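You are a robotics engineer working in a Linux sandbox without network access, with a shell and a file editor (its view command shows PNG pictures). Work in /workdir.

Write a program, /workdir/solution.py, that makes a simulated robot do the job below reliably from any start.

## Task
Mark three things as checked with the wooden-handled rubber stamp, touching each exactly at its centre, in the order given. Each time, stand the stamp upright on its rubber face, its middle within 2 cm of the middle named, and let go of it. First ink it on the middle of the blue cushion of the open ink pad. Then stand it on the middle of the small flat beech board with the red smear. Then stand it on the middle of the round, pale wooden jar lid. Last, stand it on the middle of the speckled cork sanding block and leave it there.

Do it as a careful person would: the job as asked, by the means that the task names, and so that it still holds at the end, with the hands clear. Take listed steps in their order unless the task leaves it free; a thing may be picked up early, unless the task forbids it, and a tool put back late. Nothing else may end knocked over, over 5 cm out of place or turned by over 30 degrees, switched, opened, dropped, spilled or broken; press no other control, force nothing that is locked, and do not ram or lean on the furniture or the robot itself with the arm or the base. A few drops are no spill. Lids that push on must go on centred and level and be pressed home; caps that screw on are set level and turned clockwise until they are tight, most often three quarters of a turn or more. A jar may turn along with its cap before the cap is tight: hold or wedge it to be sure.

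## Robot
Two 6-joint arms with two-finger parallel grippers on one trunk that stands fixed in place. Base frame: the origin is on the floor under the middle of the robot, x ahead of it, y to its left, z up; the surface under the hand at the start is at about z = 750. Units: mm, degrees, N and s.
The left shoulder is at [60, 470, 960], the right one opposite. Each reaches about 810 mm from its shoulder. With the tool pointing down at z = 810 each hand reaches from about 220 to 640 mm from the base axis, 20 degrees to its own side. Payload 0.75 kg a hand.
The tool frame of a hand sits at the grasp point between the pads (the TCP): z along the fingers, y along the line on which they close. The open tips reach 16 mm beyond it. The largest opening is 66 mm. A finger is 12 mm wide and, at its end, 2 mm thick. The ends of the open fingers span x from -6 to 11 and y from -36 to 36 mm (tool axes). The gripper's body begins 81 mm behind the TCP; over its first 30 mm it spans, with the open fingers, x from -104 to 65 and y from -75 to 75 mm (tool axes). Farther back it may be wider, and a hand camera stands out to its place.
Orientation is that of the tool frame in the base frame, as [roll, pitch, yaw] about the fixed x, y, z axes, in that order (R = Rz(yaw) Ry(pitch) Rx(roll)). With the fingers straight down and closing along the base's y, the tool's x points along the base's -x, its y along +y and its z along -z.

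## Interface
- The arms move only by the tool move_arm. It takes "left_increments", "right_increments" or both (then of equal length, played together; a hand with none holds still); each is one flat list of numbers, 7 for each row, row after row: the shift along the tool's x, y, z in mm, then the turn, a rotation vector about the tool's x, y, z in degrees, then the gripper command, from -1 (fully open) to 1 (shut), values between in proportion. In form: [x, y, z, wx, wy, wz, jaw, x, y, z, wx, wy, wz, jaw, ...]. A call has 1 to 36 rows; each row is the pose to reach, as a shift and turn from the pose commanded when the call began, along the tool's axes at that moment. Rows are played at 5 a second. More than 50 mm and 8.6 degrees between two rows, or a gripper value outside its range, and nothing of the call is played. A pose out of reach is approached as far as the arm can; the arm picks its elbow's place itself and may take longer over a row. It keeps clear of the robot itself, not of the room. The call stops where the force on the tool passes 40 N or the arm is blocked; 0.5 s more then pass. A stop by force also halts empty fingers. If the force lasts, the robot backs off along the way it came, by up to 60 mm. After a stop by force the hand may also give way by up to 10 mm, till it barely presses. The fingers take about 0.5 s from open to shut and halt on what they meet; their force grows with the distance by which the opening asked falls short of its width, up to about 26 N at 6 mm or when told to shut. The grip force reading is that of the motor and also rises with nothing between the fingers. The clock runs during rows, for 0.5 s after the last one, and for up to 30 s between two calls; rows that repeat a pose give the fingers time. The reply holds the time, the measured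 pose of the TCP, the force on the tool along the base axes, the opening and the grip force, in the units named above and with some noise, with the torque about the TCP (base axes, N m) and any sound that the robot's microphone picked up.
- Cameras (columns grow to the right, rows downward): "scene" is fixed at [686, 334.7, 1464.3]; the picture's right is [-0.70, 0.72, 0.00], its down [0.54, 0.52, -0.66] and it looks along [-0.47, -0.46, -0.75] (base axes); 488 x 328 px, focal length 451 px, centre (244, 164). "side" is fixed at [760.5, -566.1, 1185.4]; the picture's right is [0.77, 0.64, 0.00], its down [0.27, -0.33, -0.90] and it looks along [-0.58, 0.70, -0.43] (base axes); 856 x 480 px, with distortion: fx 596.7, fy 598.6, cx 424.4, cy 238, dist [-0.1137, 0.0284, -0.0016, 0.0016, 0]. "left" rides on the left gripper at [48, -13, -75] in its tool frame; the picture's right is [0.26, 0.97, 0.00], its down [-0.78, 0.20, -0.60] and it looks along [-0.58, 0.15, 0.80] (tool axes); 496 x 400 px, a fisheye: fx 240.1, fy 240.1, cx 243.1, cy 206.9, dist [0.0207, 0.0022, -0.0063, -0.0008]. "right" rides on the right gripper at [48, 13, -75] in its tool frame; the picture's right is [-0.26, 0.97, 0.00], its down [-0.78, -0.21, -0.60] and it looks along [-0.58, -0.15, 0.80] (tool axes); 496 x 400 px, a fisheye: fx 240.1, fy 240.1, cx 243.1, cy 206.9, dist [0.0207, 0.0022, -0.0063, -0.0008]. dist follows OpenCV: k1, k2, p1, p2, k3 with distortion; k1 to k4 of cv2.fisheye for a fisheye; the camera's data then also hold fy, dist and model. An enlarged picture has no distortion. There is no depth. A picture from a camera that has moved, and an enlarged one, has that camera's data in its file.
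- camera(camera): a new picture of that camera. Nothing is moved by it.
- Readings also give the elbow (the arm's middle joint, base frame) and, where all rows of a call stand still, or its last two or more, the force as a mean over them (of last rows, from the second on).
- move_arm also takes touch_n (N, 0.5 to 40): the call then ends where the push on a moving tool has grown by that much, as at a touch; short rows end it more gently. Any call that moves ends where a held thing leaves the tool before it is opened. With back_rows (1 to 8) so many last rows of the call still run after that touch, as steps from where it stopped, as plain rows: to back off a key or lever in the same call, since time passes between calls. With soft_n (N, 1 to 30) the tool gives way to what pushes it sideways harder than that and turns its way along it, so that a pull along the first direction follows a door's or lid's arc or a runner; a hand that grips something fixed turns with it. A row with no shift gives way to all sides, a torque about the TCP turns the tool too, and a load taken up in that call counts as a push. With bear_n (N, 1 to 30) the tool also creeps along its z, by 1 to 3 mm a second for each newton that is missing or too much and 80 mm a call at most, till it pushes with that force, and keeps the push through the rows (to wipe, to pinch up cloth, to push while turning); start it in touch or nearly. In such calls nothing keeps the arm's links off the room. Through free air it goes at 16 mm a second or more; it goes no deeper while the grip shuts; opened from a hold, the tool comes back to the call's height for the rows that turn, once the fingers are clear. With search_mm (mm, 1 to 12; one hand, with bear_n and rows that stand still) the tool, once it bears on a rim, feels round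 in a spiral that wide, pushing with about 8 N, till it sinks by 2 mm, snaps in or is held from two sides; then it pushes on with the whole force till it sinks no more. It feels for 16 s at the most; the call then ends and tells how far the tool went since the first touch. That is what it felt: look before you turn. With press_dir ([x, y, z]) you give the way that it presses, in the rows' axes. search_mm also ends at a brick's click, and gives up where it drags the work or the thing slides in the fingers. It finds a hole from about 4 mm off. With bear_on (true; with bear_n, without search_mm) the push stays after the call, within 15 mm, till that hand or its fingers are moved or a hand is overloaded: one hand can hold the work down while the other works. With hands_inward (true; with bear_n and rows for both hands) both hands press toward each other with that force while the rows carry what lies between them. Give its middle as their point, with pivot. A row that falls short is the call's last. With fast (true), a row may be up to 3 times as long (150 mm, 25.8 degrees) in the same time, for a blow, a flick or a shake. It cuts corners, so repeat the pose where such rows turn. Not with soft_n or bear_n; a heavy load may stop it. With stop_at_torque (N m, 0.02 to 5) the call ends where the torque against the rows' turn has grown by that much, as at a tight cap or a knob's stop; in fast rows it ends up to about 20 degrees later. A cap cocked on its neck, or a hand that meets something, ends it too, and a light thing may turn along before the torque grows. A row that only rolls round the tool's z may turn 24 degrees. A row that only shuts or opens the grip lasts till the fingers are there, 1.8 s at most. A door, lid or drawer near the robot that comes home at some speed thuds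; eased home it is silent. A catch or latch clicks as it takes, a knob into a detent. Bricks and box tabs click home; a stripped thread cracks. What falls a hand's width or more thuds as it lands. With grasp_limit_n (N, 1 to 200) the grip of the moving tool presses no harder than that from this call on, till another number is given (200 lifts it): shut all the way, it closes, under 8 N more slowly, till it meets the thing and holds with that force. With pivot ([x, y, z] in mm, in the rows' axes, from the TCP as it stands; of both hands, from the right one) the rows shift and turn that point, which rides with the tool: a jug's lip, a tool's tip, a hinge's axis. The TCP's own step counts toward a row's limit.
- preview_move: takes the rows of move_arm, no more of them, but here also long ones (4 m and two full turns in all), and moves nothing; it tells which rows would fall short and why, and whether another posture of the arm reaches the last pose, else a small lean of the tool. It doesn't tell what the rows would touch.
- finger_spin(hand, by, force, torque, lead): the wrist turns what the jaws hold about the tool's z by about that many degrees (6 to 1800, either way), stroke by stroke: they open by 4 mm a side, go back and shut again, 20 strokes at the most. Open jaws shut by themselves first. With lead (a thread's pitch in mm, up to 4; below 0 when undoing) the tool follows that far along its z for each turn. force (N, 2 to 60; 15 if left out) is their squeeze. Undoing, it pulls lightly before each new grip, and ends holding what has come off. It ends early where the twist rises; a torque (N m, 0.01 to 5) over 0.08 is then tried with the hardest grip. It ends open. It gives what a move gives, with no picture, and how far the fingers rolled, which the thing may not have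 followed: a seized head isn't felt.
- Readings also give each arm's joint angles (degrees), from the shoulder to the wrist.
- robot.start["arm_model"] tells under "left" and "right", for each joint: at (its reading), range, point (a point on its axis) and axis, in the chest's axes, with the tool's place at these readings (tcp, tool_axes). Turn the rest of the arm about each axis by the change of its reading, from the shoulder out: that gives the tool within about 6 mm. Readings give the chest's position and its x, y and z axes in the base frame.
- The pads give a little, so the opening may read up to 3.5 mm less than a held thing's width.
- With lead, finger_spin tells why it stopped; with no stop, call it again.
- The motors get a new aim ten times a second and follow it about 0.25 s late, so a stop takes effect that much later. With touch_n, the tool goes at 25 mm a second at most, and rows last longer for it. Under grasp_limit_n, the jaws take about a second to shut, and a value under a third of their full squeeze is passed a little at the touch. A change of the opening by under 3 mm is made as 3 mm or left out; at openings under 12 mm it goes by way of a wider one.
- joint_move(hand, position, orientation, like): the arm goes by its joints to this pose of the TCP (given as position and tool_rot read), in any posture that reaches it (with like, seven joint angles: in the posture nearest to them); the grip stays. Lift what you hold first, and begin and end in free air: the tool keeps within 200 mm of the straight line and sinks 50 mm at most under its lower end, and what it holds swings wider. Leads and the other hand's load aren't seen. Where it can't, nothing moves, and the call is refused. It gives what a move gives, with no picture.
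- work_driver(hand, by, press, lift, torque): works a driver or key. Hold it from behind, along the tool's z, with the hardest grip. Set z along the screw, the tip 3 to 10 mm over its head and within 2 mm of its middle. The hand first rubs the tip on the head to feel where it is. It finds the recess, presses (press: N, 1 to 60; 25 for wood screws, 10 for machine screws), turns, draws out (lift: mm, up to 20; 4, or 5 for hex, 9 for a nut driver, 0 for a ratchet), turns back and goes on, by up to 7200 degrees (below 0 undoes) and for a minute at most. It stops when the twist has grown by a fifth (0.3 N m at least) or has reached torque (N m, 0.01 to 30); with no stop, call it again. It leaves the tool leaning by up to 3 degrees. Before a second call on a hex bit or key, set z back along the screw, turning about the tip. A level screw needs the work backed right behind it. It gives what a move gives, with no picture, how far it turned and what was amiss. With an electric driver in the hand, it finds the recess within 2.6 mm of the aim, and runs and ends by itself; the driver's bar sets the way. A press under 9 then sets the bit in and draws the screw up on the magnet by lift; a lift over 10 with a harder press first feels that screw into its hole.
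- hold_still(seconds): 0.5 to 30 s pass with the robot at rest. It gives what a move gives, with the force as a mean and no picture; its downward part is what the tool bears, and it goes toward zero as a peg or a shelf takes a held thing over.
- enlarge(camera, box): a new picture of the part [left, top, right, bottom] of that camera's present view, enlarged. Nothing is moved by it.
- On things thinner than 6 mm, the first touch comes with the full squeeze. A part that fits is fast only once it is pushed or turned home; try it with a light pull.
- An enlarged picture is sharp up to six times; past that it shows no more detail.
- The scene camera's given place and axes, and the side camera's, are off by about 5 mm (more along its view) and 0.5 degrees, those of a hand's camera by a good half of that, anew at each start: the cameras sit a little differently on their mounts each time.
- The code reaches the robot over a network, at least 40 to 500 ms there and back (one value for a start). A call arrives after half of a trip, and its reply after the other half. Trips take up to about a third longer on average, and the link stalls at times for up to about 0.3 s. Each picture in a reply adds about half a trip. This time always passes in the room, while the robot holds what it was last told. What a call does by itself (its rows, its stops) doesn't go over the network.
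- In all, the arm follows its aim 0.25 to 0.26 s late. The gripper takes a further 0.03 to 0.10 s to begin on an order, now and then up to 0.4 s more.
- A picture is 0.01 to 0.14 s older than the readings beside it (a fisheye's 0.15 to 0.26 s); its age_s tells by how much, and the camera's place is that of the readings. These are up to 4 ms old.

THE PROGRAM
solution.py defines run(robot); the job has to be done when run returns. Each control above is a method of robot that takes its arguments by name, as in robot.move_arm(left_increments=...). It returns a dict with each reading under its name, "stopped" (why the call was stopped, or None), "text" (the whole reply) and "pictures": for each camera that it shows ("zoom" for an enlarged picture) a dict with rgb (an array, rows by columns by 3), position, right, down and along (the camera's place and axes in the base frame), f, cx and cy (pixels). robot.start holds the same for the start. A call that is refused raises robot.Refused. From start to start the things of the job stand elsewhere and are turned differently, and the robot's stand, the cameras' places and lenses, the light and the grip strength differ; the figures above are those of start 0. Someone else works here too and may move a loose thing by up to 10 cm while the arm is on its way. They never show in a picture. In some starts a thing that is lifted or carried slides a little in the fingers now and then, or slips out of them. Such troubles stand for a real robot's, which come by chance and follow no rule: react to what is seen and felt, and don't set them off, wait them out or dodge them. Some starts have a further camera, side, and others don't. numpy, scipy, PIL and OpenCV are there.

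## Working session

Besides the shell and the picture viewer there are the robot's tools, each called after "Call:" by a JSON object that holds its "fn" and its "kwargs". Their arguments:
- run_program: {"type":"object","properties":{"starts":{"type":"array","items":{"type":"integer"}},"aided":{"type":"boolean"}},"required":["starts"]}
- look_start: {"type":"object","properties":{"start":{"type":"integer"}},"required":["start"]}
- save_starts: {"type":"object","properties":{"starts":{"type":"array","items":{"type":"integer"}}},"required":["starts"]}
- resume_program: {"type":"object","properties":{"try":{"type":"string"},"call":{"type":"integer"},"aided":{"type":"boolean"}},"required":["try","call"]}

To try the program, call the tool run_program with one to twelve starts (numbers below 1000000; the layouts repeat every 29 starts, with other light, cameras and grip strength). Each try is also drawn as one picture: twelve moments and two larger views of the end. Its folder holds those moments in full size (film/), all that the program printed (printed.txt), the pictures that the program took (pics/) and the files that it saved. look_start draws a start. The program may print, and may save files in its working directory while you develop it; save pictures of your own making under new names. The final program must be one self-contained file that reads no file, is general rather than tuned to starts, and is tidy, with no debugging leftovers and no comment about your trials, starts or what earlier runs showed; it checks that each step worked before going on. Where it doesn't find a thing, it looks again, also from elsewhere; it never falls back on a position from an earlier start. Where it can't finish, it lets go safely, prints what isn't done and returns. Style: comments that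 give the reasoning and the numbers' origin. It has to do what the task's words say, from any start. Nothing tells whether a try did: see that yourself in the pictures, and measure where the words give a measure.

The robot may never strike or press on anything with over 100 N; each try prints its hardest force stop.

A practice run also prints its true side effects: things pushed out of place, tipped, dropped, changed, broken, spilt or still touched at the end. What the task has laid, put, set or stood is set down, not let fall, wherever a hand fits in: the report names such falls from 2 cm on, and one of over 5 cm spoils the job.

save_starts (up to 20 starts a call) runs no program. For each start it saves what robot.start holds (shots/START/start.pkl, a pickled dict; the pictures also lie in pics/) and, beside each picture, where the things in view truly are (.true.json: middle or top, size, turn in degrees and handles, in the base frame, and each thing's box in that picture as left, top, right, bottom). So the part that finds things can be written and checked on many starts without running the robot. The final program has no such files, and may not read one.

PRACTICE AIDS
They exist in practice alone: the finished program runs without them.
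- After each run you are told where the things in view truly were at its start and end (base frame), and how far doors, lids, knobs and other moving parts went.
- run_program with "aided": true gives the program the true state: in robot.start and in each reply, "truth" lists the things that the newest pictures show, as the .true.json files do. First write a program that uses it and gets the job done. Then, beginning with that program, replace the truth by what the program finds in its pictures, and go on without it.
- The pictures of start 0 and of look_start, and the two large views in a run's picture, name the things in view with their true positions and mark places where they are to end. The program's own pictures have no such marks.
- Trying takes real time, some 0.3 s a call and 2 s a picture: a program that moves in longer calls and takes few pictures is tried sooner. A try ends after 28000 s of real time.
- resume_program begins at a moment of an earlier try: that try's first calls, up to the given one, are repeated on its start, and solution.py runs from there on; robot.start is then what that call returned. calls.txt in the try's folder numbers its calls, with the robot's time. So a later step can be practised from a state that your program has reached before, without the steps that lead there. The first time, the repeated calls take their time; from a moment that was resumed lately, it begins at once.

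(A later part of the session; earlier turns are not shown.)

```bash
cd /workdir && cat dev/main.py
```

```text
import cv2
import numpy as np
from scipy.spatial.transform import Rotation as Rot

UP = np.array([0.0, 0.0, 1.0])
LEVEL = np.eye(3)
TABLE = 750.0
BENCH = np.array([[190.0, -390.0], [690.0, 390.0]])
OPEN, SHUT = -1.0, 1.0


class Setback(Exception):
    pass


def unit(v):
    return v / np.maximum(np.linalg.norm(v, axis=-1, keepdims=True), 1e-9)


def ramp(value, zero, one):
    return np.clip((value - zero) / (one - zero), 0.0, 1.0)


def wrap(angle, period):
    return (angle + period / 2) % period - period / 2


def turn(vector):
    return Rot.from_rotvec(vector, degrees=True).as_matrix()


def lattice(*ticks):
    return np.stack(np.meshgrid(*ticks, indexing="ij"), axis=-1).reshape(-1, len(ticks))


def slab(length, width, low, high):
    corners = np.array([[1, 1], [-1, 1], [-1, -1], [1, -1]]) * [length / 2, width / 2]
    return np.array([[[x, y, z] for x, y in corners] for z in (low, high)])


def lathe(profile, sides):
    angles = np.arange(sides) * 2 * np.pi / sides
    return np.array([[[r * np.cos(a), r * np.sin(a), z] for a in angles] for z, r in profile])


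class Shape:
    def __init__(self, name, parts, height, face, yaw_step=10, colour="wood", balls=(), labelled=False):
        self.name, self.parts, self.height, self.face = name, parts, height, face
        self.yaw_step, self.colour, self.balls = yaw_step, colour, balls
        pieces = []
        for rings in parts:
            around, rise = np.roll(rings, -1, axis=1) - rings, rings[1:] - rings[:-1]
            sides = unit(np.cross(around[:-1], rise))
            if labelled and rings is parts[0]:
                sides[0, ::2] = unit(0.05 * sides[0, ::2] - UP)
            cap = np.broadcast_to(UP, sides[:1].shape)
            faces = np.concatenate([-cap, sides, cap])
            for edges in (rings, around, faces[:-1], faces[1:]), (rings[:-1], rise, np.roll(sides, 1, axis=1), sides):
                for begin, run, one, other in zip(*(e.reshape(-1, 3) for e in edges)):
                    count = int(np.ceil(np.linalg.norm(run) / 7))
                    pieces += [(begin + run * (i + 0.5) / count, run / count, one, other) for i in range(count)]
        self.edges = np.array(pieces).transpose(1, 0, 2)

    def outline(self, eye):
        points, runs, one, other = self.edges
        sight = unit(points - eye)
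        rim = (sight * one).sum(1) * (sight * other).sum(1) < 0
        points, across = points[rim], np.cross(sight[rim], runs[rim])
        normals = unit(across) * np.sign((across * (one + other)[rim]).sum(1))[:, None]
        lengths = np.linalg.norm(across, axis=1)
        keep, beside = lengths > 0.7, points + 1.5 * normals - eye
        for z, radius in self.balls:
            depth = unit(beside) @ (z * UP - eye)
            keep &= (((z * UP - eye) ** 2).sum() - depth ** 2 > radius ** 2) | (depth > np.linalg.norm(beside, axis=1))
        return points[keep], normals[keep], lengths[keep]


KNOB = 61.0
HANDLE = [(z - KNOB, r) for z, r in ((26, 7), (34, 7), (44, 10), (53, 14), (60, 15.5), (67, 14), (73, 9.5), (77, 3))]
STAMP = Shape("stamp", [slab(61, 28, 3.5 - KNOB, 17 - KNOB), lathe(HANDLE, 16)], KNOB,
              np.r_[lattice([-6, 0, 6], [-6, 0, 6], [-8, 2]), lattice([-22, -15, 15, 22], [-5, 0, 5], [18 - KNOB])], 15,
              balls=[(-39, 7)] + HANDLE[:5], labelled=True)
CUSHION = Shape("blue cushion", [slab(102, 64, -0.5, 0)], 14, lattice(range(-40, 41, 4), range(-24, 25, 4), [0]), colour="blue")
BOARD = Shape("beech board", [slab(109, 69, -12, 0)], 12, lattice(range(-44, 45, 2), range(-26, 27, 2), [0]))
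LID = Shape("jar lid", [lathe([(-15, 50), (-2, 50), (0, 48)], 48)], 25, lathe([(0, r) for r in (20, 30, 40)], 48).reshape(-1, 3), 180)
BLOCK = Shape("cork block", [slab(108, 60, -30, 0)], 30, lattice(range(-44, 45, 2), range(-22, 23, 2), [0]))
TARGETS = [CUSHION, BOARD, LID, BLOCK]
YAW_SLACK = {CUSHION: 10, BOARD: np.inf, LID: np.inf, BLOCK: 60}


class Thing:
    def __init__(self, shape, position, axes, slack=(0.5, 0.3)):
        self.shape, self.position, self.axes, self.slack = shape, np.array(position, float), axes, slack
        self.score = self.seen = 0.0

    @property
    def yaw(self):
        return np.degrees(np.arctan2(self.axes[1, 0], self.axes[0, 0]))

    @property
    def foot(self):
        return self.place(-self.shape.height * UP)

    def place(self, points):
        return points @ self.axes.T + self.position

    def outline(self, view):
        points, normals, lengths = self.shape.outline((view.eye - self.position) @ self.axes)
        return self.place(points), normals @ self.axes.T, lengths


class View:
    def __init__(self, picture, arm=None):
        self.picture = picture
        self.given = np.array(picture["position"]), np.array([picture[k] for k in ("right", "down", "along")])
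        self.pivot, self.read_axes = (arm.position, arm.axes) if arm else (self.given[0], LEVEL)
        self.doubt = np.array([3.0, 3.0, 4.0] if arm else [0.5, 0.5, 5.0])
        self.correct(np.zeros(3))
        rgb = cv2.GaussianBlur(picture["rgb"].astype(np.float32), (0, 0), 0.8)
        high, low = rgb.max(axis=2), rgb.min(axis=2)
        grey = rgb[(high > 70) & (high < 250) & (low > 0.82 * high)]
        if len(grey) > 500:
            rgb = np.where((low > 245)[..., None], rgb, rgb / np.median(grey / grey.mean(axis=1, keepdims=True), axis=0))
        red, green, blue = cv2.split(rgb)
        warm = (red - blue) / (red + blue + 20)
        self.yellow = (2 * green - red - blue) / (red + green + blue + 30)
        light = np.log(rgb.mean(axis=2) + 15)
        self.maps = {"wood": ramp(warm, 0.03, 0.33), "blue": ramp(-warm, 0.05, 0.45)}
        self.features = cv2.medianBlur(cv2.merge([light / 0.15, warm / 0.08, self.yellow / 0.025]), 5)
        self.fine = cv2.GaussianBlur(light, (0, 0), 0.7) - cv2.GaussianBlur(light, (0, 0), 2)
        self.rough = cv2.medianBlur(np.abs(self.fine), 5)
        self.tan = (ramp(warm, 0.04, 0.15) * ramp(warm, 0.48, 0.4) * ramp(self.yellow, -0.06, -0.03)
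                    * np.maximum(ramp(self.yellow, 0.05, 0.03), high > 245))
        self.open = np.ones(high.shape, np.uint8)
        if picture.get("model") == "fisheye":
            rows, columns = np.indices(high.shape)
            self.open[np.hypot(columns - picture["cx"], rows - picture["cy"]) > picture["f"]] = 0
        if arm:
            for side in (-1, 1):
                rings = [lattice(xs, side * (arm.width / 2 + np.array([0, thick])), [z]) @ arm.axes.T + arm.position
                         for z, xs, thick in ((16, (-6, 7), 3), (-40, (-20, 24), 27), (-70, (-25, 32), 45))]
                for a, b in zip(rings, rings[1:]):
                    self.open &= 1 - self.cover(np.linspace(a, b, 8), 5)
            self.correct(arm.sag * UP)

    def correct(self, error):
        self.error = np.array(error, float)
        tilt = turn([error[0], error[1], 0])
        self.tcp, self.tool = self.pivot + error[2] * UP, tilt @ self.read_axes
        self.eye, self.axes = self.tcp + tilt @ (self.given[0] - self.pivot), self.given[1] @ tilt.T

    def pixel(self, point):
        return np.linalg.norm(point - self.eye) / self.picture["f"]

    def project(self, points):
        p = self.picture
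        x, y, z = np.moveaxis((points - self.eye) @ self.axes.T, -1, 0)
        if p.get("model") == "fisheye":
            radius = np.hypot(x, y) + 1e-9
            angle = np.arctan2(radius, z)
            scale = angle * np.polyval([*p["dist"][::-1], 1], np.minimum(angle * angle, 2)) / radius
        else:
            scale = 1 / np.maximum(z, 0.01)
            if "dist" in p:
                scale = scale * np.polyval([p["dist"][1], p["dist"][0], 1], np.minimum((x * x + y * y) * scale ** 2, 1))
        return np.stack([p["cx"] + p["f"] * x * scale, p["cy"] + p.get("fy", p["f"]) * y * scale], axis=-1)

    def cover(self, points, margin):
        mask = np.zeros_like(self.open)
        pixels = self.project(points.reshape(-1, 3))
        pixels = pixels[np.abs(pixels).max(axis=1) < 10000]
        if len(pixels):
            hull = cv2.convexHull(pixels.astype(np.int32))
            cv2.fillConvexPoly(mask, hull, 1)
            cv2.polylines(mask, [hull], True, 1, 2 * margin)
        return mask

    def clear_of(self, stamp):
        mask = self.open.copy()
        if stamp:
            for part in STAMP.parts:
                mask &= 1 - self.cover(stamp.place(part), 4)
        return mask


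def sample(image, pixels):
    flat = np.ascontiguousarray(pixels.reshape(-1, pixels.shape[-2], 2), np.float32)
    how = cv2.INTER_NEAREST if image.dtype == np.uint8 else cv2.INTER_LINEAR
    return cv2.remap(image, flat, None, how).reshape(pixels.shape[:-1] + image.shape[2:])


def edge(view, shape, mask, points, steps):
    inner, outer = view.project(points - steps), view.project(points + steps)
    inside, outside = sample(view.maps[shape.colour], inner), sample(view.maps[shape.colour], outer)
    drop = np.maximum(inside - outside, 0)
    sure = ramp(drop / (inside + 0.2), 0.15, 0.5)
    if shape is STAMP:
        middle, aside = (inner + outer) / 2, (outer - inner)[..., ::-1] * [0.5, -0.5]
        across, along = (((sample(view.features, a) - sample(view.features, b)) ** 2).sum(axis=-1)
                         for a, b in ((inner, outer), (middle - aside, middle + aside)))
        line = ramp(inside, 0.15, 0.4) * across / (across + 6 * along + 0.06)
        drop, sure = np.maximum(drop, 0.5 * line * np.tanh(np.sqrt(across))), np.maximum(sure, line)
    return drop, sure, sample(mask, inner) * sample(mask, outer)


def grade(view, thing, mask, reach, shifts=np.zeros((1, 3))):
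    points, normals, lengths = thing.outline(view)
    _, sure, seen = edge(view, thing.shape, mask, points + shifts[:, None], reach * normals)
    share = seen @ lengths / lengths.sum()
    score = (sure * seen) @ lengths / lengths.sum() / np.maximum(share, 0.75 if thing.shape is STAMP else 0.42)
    if thing.shape is STAMP:
        pixels = view.project(thing.place(STAMP.face) + shifts[:, None])
        grain = 0.011 * max(1.0, view.pixel(thing.position) / 0.8)
        seen = sample(mask, pixels)
        plain = sample(view.tan, pixels) * ramp(sample(view.rough, pixels), 2 * grain, grain)
        score = score * ramp((plain * seen).sum(axis=1) / np.maximum(seen.sum(axis=1), len(STAMP.face) / 2), 0.0, 0.85)
    return score, share


def surface(view, thing, mask):
    if thing.shape is STAMP:
        return 1.0
    points = thing.place(thing.shape.face)
    points = points[sample(mask, view.project(points)[None])[0] > 0]
    if len(points) < 0.08 * len(thing.shape.face):
        return 0.0
    pixels = view.project(points)[None]
    coloured = ramp(np.mean(sample(view.maps[thing.shape.colour], pixels) > 0.15), 0.6, 0.9)
    rough, yellow = np.median(sample(view.rough, pixels)), sample(view.yellow, pixels)
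    if thing.shape is CUSHION:
        return coloured * ramp(rough, 0.03, 0.02)
    if thing.shape is LID:
        return coloured * ramp(rough, 0.015, 0.01) * ramp(np.median(yellow), 0.0, 0.025)
    lengthwise = unit(view.project(points + thing.axes[:, 0]) - pixels)
    along, across = (np.median(np.abs(sample(view.fine, pixels + step) - sample(view.fine, pixels - step))) + 1e-6
                     for step in (lengthwise, lengthwise[..., ::-1] * [1, -1]))
    smear = np.mean(yellow < np.median(yellow) - 0.03)
    if thing.shape is BOARD:
        hidden = 1 - len(points) / len(BOARD.face)
        return coloured * ramp(along / across, 0.6, 0.4) * ramp(smear + 0.2 * hidden, 0.0, 0.06)
    return coloured * ramp(abs(np.log(along / across)), 0.9, 0.6) * ramp(rough, 0.005, 0.009) * ramp(smear, 0.1, 0.04)


def search(view, model, mask, radius):
    shape = model.shape
    pitch, tile, reach = (3.0, 12, 2.5) if shape is STAMP else (5.0, 10, 5.0)
    ticks = pitch * np.arange(-(radius // pitch), radius // pitch + 1)
    grid = (model.position + lattice(ticks, ticks, [0])).reshape(len(ticks), -1, 3)
    pixels = view.project(grid)
    likely = (sample(cv2.blur(view.maps[shape.colour], (9, 9)), pixels) > 0.25) | (sample(view.open - mask, pixels) > 0)
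    likely &= np.all((grid[..., :2] > BENCH[0]) & (grid[..., :2] < BENCH[1]), axis=-1)
    scores, yaws = np.zeros(likely.shape), np.zeros(likely.shape)
    for i, j in lattice(*[range(0, len(ticks), tile)] * 2):
        rows, columns = np.nonzero(likely[i:i + tile, j:j + tile])
        if len(rows):
            at = rows + i, columns + j
            middle = grid[at].mean(axis=0)
            for yaw in np.arange(0, 180 if model.axes[2, 2] > 0.99 else 360, shape.yaw_step):
                score, _ = grade(view, Thing(shape, middle, turn(yaw * UP) @ model.axes), mask, reach, grid[at] - middle)
                yaws[at] = np.where(score > scores[at], yaw, yaws[at])
                scores[at] = np.maximum(score, scores[at])
    found = []
    while len(found) < 4 and scores.max() > 0.25:
        at = np.unravel_index(scores.argmax(), scores.shape)
        found.append(Thing(shape, grid[at], turn(yaws[at] * UP) @ model.axes, model.slack))
        scores[np.linalg.norm(grid - grid[at], axis=2) < 4 * pitch] = 0
    return found


def fit(view, things, masks):
    first, prior = [(t.position, t.axes) for t in things], view.error
    doubt = np.concatenate([view.doubt, [0.5]] + [[30, 30, t.slack[0], t.slack[1], t.slack[1], 20] for t in things])
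    state = np.zeros(len(doubt))
    for span in (9, 7, 5, 4, 3, 2.5, 2, 2):
        normal, right = np.diag(doubt ** -2.0), -state / doubt ** 2
        offsets = np.linspace(-span, span, 25)
        for k, (thing, mask) in enumerate(zip(things, masks)):
            points, normals, lengths = thing.outline(view)
            pixel = view.pixel(thing.position)
            reach = max(1.0, 1.5 * pixel)
            line = points[:, None] + (offsets + state[3] * pixel)[:, None] * normals[:, None]
            drop, sure, seen = edge(view, thing.shape, mask, line, reach * normals[:, None])
            pull = (drop * seen) ** 3 * np.exp(-0.5 * (offsets / span) ** 2)
            pull *= np.abs(offsets - offsets[pull.argmax(axis=1), None]) <= 1.5 * reach
            miss = pull @ offsets / (pull.sum(axis=1) + 1e-9)
            weights = lengths / 7 * (sure * seen).max(axis=1) * seen[:, 12] / ((1 + (2 * miss / span) ** 2) * (1 + pixel)) ** 2
            slopes = np.zeros((len(points), len(state)))
            slopes[:, :2] = -np.radians(np.cross(points - view.tcp, normals))[:, :2]
            slopes[:, 2], slopes[:, 3] = -normals[:, 2], pixel
            slopes[:, 4 + 6 * k:10 + 6 * k] = np.c_[normals, np.radians(np.cross(points - thing.position, normals))]
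            normal += slopes.T @ (weights[:, None] * slopes)
            right += slopes.T @ (weights * miss)
        state += np.linalg.solve(normal, right)
        view.correct(prior + state[:3])
        for thing, (position, axes), change in zip(things, first, state[4:].reshape(-1, 6)):
            thing.position, thing.axes = position + change[:3], turn(change[3:]) @ axes
< truncated lines 298-443 >
...in, end, count + 1)[1:]:
            joints = self.chain.inverse(pose[:3], tool_axes(*pose[3:]), joints)
            if joints is None:
                raise Setback(f"the {self.side} arm can't reach {np.round(pose[:3])}")
            moving = np.abs(joints - anchor) > 0.08
            way, anchor = np.where(moving, np.sign(joints - anchor), way), np.where(moving, joints, anchor)
            lead = np.where(way > 0, self.lag[1], np.where(way < 0, self.lag[0], lead))
            poses.append(self.chain.forward(joints + lead)[:2])
        before = self.joints
        self.azimuth, self.lean, self.lead = end[3], end[4], lead
        self.play(poses + poses[-1:])
        if learn:
            for j in np.flatnonzero((way != 0) & (np.maximum(np.abs(self.joints - before), np.abs(self.joints - joints)) > 0.15)):
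                self.lag[int(way[j] > 0), j] = joints[j] + lead[j] - self.joints[j]

    def settle(self, position, azimuth=None, lean=None, step=20.0, tolerance=2.0):
        for _ in range(4):
            self.move(position, azimuth, lean, step)
            if np.linalg.norm(self.position - position) < tolerance:
                break

    def grip(self, jaw):
        self.jaw = jaw
        self.play([self.command] * 3)

    def rise(self, height):
        if self.position[2] < height - 10:
            climb = height - self.position[2]
            self.move(self.position + climb * (UP - 0.3 * pointing(self.chain.bearing(self.position), 90)), step=25)

    def park(self):
        if np.linalg.norm(self.position - self.home) > 50:
            self.rise(940)
            self.move(self.home, 0, 0, step=35)

    def look_at(self, spot):
        azimuth, lean = lattice(self.chain.bearing(spot) + np.arange(-40, 41, 10.0), np.arange(0, 46, 5.0)).T
        places = spot - 220 * pointing(azimuth, lean)
        best = (self.chain.awkwardness(places, azimuth, lean) + (lean / 22) ** 2).argmin()
        self.rise(920)
        self.move(places[best], azimuth[best], lean[best], step=35)

    def touch_down(self, gap):
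        floor = self.position[2] - gap
        if gap > 9:
            self.move(self.position - (gap - 8) * UP, step=5, learn=False)
        stalls = 0
        for _ in range(20):
            height, (position, axes) = self.position[2], self.command
            self.play([(position - 3 * UP, axes)] * 2)
            stalls = stalls + 1 if height - self.position[2] < 0.7 else 0
            if stalls >= (1 if height < floor + 3 else 2):
                return True
            if self.position[2] < floor - 9:
                break
        return False

    @property
    def holding(self):
        return self.jaw == SHUT and 18 < self.width < 36


LOOKS = [("left", 390, 150), ("right", 390, -130), ("left", 380, 0), ("scene",), ("side",), ("right", 380, 20), ("left", 520, 60),
         ("right", 520, -100), ("left", 300, 150), ("right", 300, -150), ("left", 430, 280), ("right", 430, -280)]
DEPTH = 4.0


class Job:
    def __init__(self, robot):
        self.robot = robot
        self.arms = {side: Arm(robot, side) for side in ("left", "right")}
        self.fixed = [camera for camera in ("scene", "side") if camera in robot.start["pictures"]]
        self.known = {}
        self.arm = self.arms["left"]
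        self.hold = self.source = None

    def use(self, arm):
        for other in self.arms.values():
            if other is not arm:
                other.park()
        self.arm = arm

    def view(self, camera):
        return View(self.robot.camera(camera=camera)["pictures"][camera], self.arms.get(camera))

    def close_up(self, camera, view, spot):
        size = np.array(view.open.shape[::-1])
        half = np.minimum(0.275 / view.pixel(spot), 0.5) * size
        middle = np.clip(view.project(spot), half, size - half)
        box = np.round(np.r_[middle - half, middle + half]).astype(int).tolist()
        return View(self.robot.enlarge(camera=camera, box=box)["pictures"]["zoom"], self.arms.get(camera))

    def carried(self, view):
        return Thing(STAMP, view.tcp + view.tool @ self.hold[0], view.tool @ self.hold[1], (8, 8))

    def rests(self, shape):
        rests = [(Thing(shape, np.r_[BENCH.mean(axis=0), TABLE + shape.height], LEVEL), 390)]
        if shape is STAMP and self.source is not None:
            rests += [(Thing(STAMP, self.known[s].position + KNOB * UP, LEVEL), 70) for s in TARGETS if s in self.known]
        return rests

    def scan(self, camera, shapes):
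        view = self.view(camera)

        def blocker(picture):
            return self.carried(picture) if self.hold and camera == self.arm.side else None

        for shape in shapes:
            hints = [thing for model, radius in self.rests(shape) for thing, _ in matches(view, model, radius, blocker(view))
                     if thing.score > (0.4 if shape is STAMP else 0.6) and (camera in self.fixed or view.pixel(thing.position) < 1.9)]
            for hint in sorted(hints, key=lambda thing: -thing.score)[:3]:
                close = self.close_up(camera, view, hint.position)
                thing = locate(close, hint, 30, blocker(close))
                if thing and thing.score * min(1, thing.seen / 0.7) > (0.55 if shape is STAMP else 0.75):
                    self.known[shape] = thing
                    break

    def find(self, shapes):
        for camera, *spot in LOOKS:
            missing = [shape for shape in shapes if shape not in self.known]
            if not missing:
                return
            if spot:
                self.use(self.arms[camera])
                self.arm.look_at(np.r_[spot, TABLE])
                self.scan(camera, missing)
            elif camera in self.fixed:
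                self.use(None)
                self.scan(camera, missing)
        missing = [shape.name for shape in shapes if shape not in self.known]
        if missing:
            raise Setback("can't find the " + " or the ".join(missing))

    def plan(self, arm, shape, **fixed):
        stamp, target = self.known[STAMP], self.known[shape]
        return arm.chain.plan(stamp.position, target.position + KNOB * UP, target.yaw - stamp.yaw, YAW_SLACK[shape], **fixed)

    def spot_stamp(self, radius):
        view = self.view(self.arm.side)
        stamp = locate(view, self.known.pop(STAMP), radius)
        if not stamp:
            self.arm.move(self.arm.position - 60 * self.arm.axes[:, 2])
            self.scan(self.arm.side, [STAMP])
            raise Setback("the stamp isn't where it was")
        self.known[STAMP], self.arm.sag = stamp, view.error[2]
        return view, stamp

    def approach(self, shape):
        for _ in range(3):
            plans = {arm: self.plan(arm, shape) for arm in self.arms.values()}
            arm = min(plans, key=lambda a: plans[a][0] + (a is not self.arm))
            _, lean, azimuth, _ = plans[arm]
            self.use(arm)
            knob, goal = self.known[STAMP].position, self.known[shape].position
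            arm.rise(knob[2] + 80)
            arm.settle(knob - 100 * pointing(azimuth, lean), azimuth, lean, step=30, tolerance=6)
            view, stamp = self.spot_stamp(45)
            error = view.error
            target = locate(view, self.known[shape], 50, stamp)
            view.correct(error)
            if target and target.seen > 0.7 and view.pixel(target.position) < 1.5:
                self.known[shape] = target
            if self.plan(arm, shape, leans=[lean], firsts=[azimuth])[0] < self.plan(arm, shape)[0] + 2.5:
                break
        return view, stamp

    def pick(self, shape):
        view, stamp = self.approach(shape)
        arm = self.arm
        for distance in (50, -DEPTH, -DEPTH):
            shift = stamp.position - view.tcp - distance * view.tool[:, 2]
            if np.linalg.norm(shift) > 3.5:
                arm.settle(arm.position + shift, step=12)
                view, stamp = self.spot_stamp(15)
        knob = (stamp.position - view.tcp) @ view.tool
        self.source = stamp
        self.hold = knob * [1, 0, 1], view.tool.T @ stamp.axes
        arm.grip(SHUT)
        self.check_grip()

    def check_grip(self):
        if not self.arm.holding:
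            raise Setback("the stamp isn't in the fingers")

    def look_in_hand(self):
        self.check_grip()
        view = self.view(self.arm.side)
        error, tries = view.error, []
        for swing, slide in [(0, 0)] + list(lattice([0, -15, 15, -30, 30, -45, 45], [0, 8])):
            stamp = self.carried(view)
            stamp.position, stamp.axes = stamp.position - slide * UP, turn(swing * view.tool[:, 1]) @ stamp.axes
            fit(view, [stamp], [view.open])
            tries.append((stamp.score, ((stamp.position - view.tcp) @ view.tool, view.tool.T @ stamp.axes)))
            view.correct(error)
            if stamp.score > 0.62:
                break
        score, hold = max(tries, key=lambda t: t[0])
        if score > 0.45:
            self.hold = hold
        return view, self.carried(view)

    def travel(self, spot, azimuth=None):
        arm = self.arm
        azimuth = arm.azimuth if azimuth is None else azimuth
        reach = self.hold[0] - KNOB * self.hold[1][:, 2]
        foot = arm.position + arm.sag * UP + arm.axes @ reach
        way = np.linspace(foot, spot, 20)
        tops = [self.known[s].position[2] for s in TARGETS if s in self.known
                and np.linalg.norm((way - self.known[s].position)[:, :2], axis=1).min() < 125]
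        height = max(tops + [TABLE + 16]) + 18
        if foot[2] < height - 4:
            arm.settle(arm.position + (height - foot[2]) * UP, step=12, tolerance=4)
        arm.settle(np.r_[spot[:2], height - arm.sag] - tool_axes(azimuth, arm.lean) @ reach, azimuth, tolerance=8)
        self.check_grip()

    def aim(self, shape):
        arm = self.arm
        for look in range(6):
            view, stamp = self.look_in_hand()
            target = locate(view, self.known[shape], 45, stamp)
            if not target:
                return None
            stamp = self.carried(view)
            fit(view, [stamp, target], [view.open, view.clear_of(stamp)])
            self.known[shape], arm.sag = target, view.error[2]
            shift = target.position - stamp.foot
            miss, gap = np.linalg.norm(shift[:2]), -shift[2]
            swing = np.degrees(np.arcsin(stamp.axes[:, 2] @ pointing(arm.azimuth, 90)))
            if abs(swing) > 9 and look < 3:
                arm.settle(arm.position + max(0, 22 - gap) * UP, lean=arm.lean + swing)
            elif miss < 3 + look and gap < 21:
                return gap
            else:
                arm.settle(arm.position + shift + (14 if miss < 15 else max(gap, 14)) * UP, step=12)
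        raise Setback(f"the stamp won't line up with the {shape.name}")

    def seek(self, shape):
        last = self.known.pop(shape).position
        ahead, aside = pointing(self.arm.azimuth, 90), pointing(self.arm.azimuth + 90, 90)
        for back, left in (0, 0), (60, 80), (60, -80), (150, 0):
            if back:
                self.travel(last - back * ahead + left * aside)
            for camera in [self.arm.side] + self.fixed:
                self.scan(camera, [shape])
                if shape in self.known:
                    return

    def deliver(self, shape):
        arm = self.arm
        for _ in range(4):
            if shape not in self.known:
                break
            self.known[STAMP] = Thing(STAMP, arm.position, arm.axes @ self.hold[1])
            azimuth = self.plan(arm, shape, leans=[arm.lean], firsts=[arm.azimuth])[3]
            if arm.chain.awkwardness(self.known[shape].position + KNOB * UP, azimuth, arm.lean) > 25:
                break
            self.travel(self.known[shape].position, azimuth)
            gap = self.aim(shape)
            if gap is None:
                self.seek(shape)
            elif arm.touch_down(gap):
                self.check_grip()
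                self.let_go(self.known[shape].position)
                return
        self.put_back()
        raise Setback(f"couldn't bring the stamp to the {shape.name} with this grip")

    def let_go(self, spot):
        arm = self.arm
        self.hold, self.known[STAMP] = None, Thing(STAMP, spot + KNOB * UP, LEVEL)
        arm.grip(OPEN)
        arm.move(arm.position - 65 * arm.axes[:, 2], step=15, learn=False)

    def put_back(self):
        arm = self.arm
        azimuth = arm.chain.plan(arm.position, self.source.position, 0, np.inf, [arm.lean], [arm.azimuth])[3]
        self.travel(self.source.foot, azimuth)
        gap = (arm.position + arm.axes @ (self.hold[0] - KNOB * self.hold[1][:, 2]))[2] + arm.sag - self.source.foot[2]
        if not arm.touch_down(gap):
            arm.touch_down(arm.position[2] - TABLE - KNOB)
        self.let_go(self.source.foot)

    def check(self, shape):
        arm = self.arm
        for back in (0, 50):
            if back:
                arm.move(arm.position - back * arm.axes[:, 2] + 20 * UP)
            view = self.view(arm.side)
            stamp = locate(view, self.known[STAMP], 30)
            target = stamp and locate(view, self.known[shape], 40, stamp)
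            if target:
                fit(view, [stamp, target], [view.open, view.clear_of(stamp)])
                self.known.update({STAMP: stamp, shape: target})
                miss = np.linalg.norm((stamp.foot - target.position)[:2])
                if miss > 14:
                    raise Setback(f"the stamp stands {miss:.0f} mm off the middle of the {shape.name}")
                return miss
        del self.known[shape if stamp else STAMP]
        raise Setback(f"can't see the stamp standing on the {shape.name}")

    def stamp(self, shape):
        for _ in range(8):
            try:
                if self.hold and not self.arm.holding:
                    self.hold = None
                    self.known.pop(STAMP, None)
                    self.arm.grip(OPEN)
                    self.arm.rise(920)
                    self.scan(self.arm.side, [STAMP])
                if not self.hold:
                    self.find([STAMP, shape] if self.source else [STAMP] + TARGETS)
                    self.pick(shape)
                self.deliver(shape)
                print(f"The stamp stands on the {shape.name}, {self.check(shape):.0f} mm from its middle.")
                return True
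            except Setback as reason:
                print(f"Trying again: {reason}.")
        return False

    def finish(self):
        if self.hold and self.arm.holding:
            self.put_back()
        self.use(None)


def run(robot):
    job = Job(robot)
    to_do = list(TARGETS)
    while to_do and job.stamp(to_do[0]):
        to_do.pop(0)
    try:
        job.finish()
    except Setback as reason:
        print(f"The hands may not be clear: {reason}.")
    if to_do:
        print("Not done: standing the stamp on the " + ", the ".join(shape.name for shape in to_do) + ".")
```

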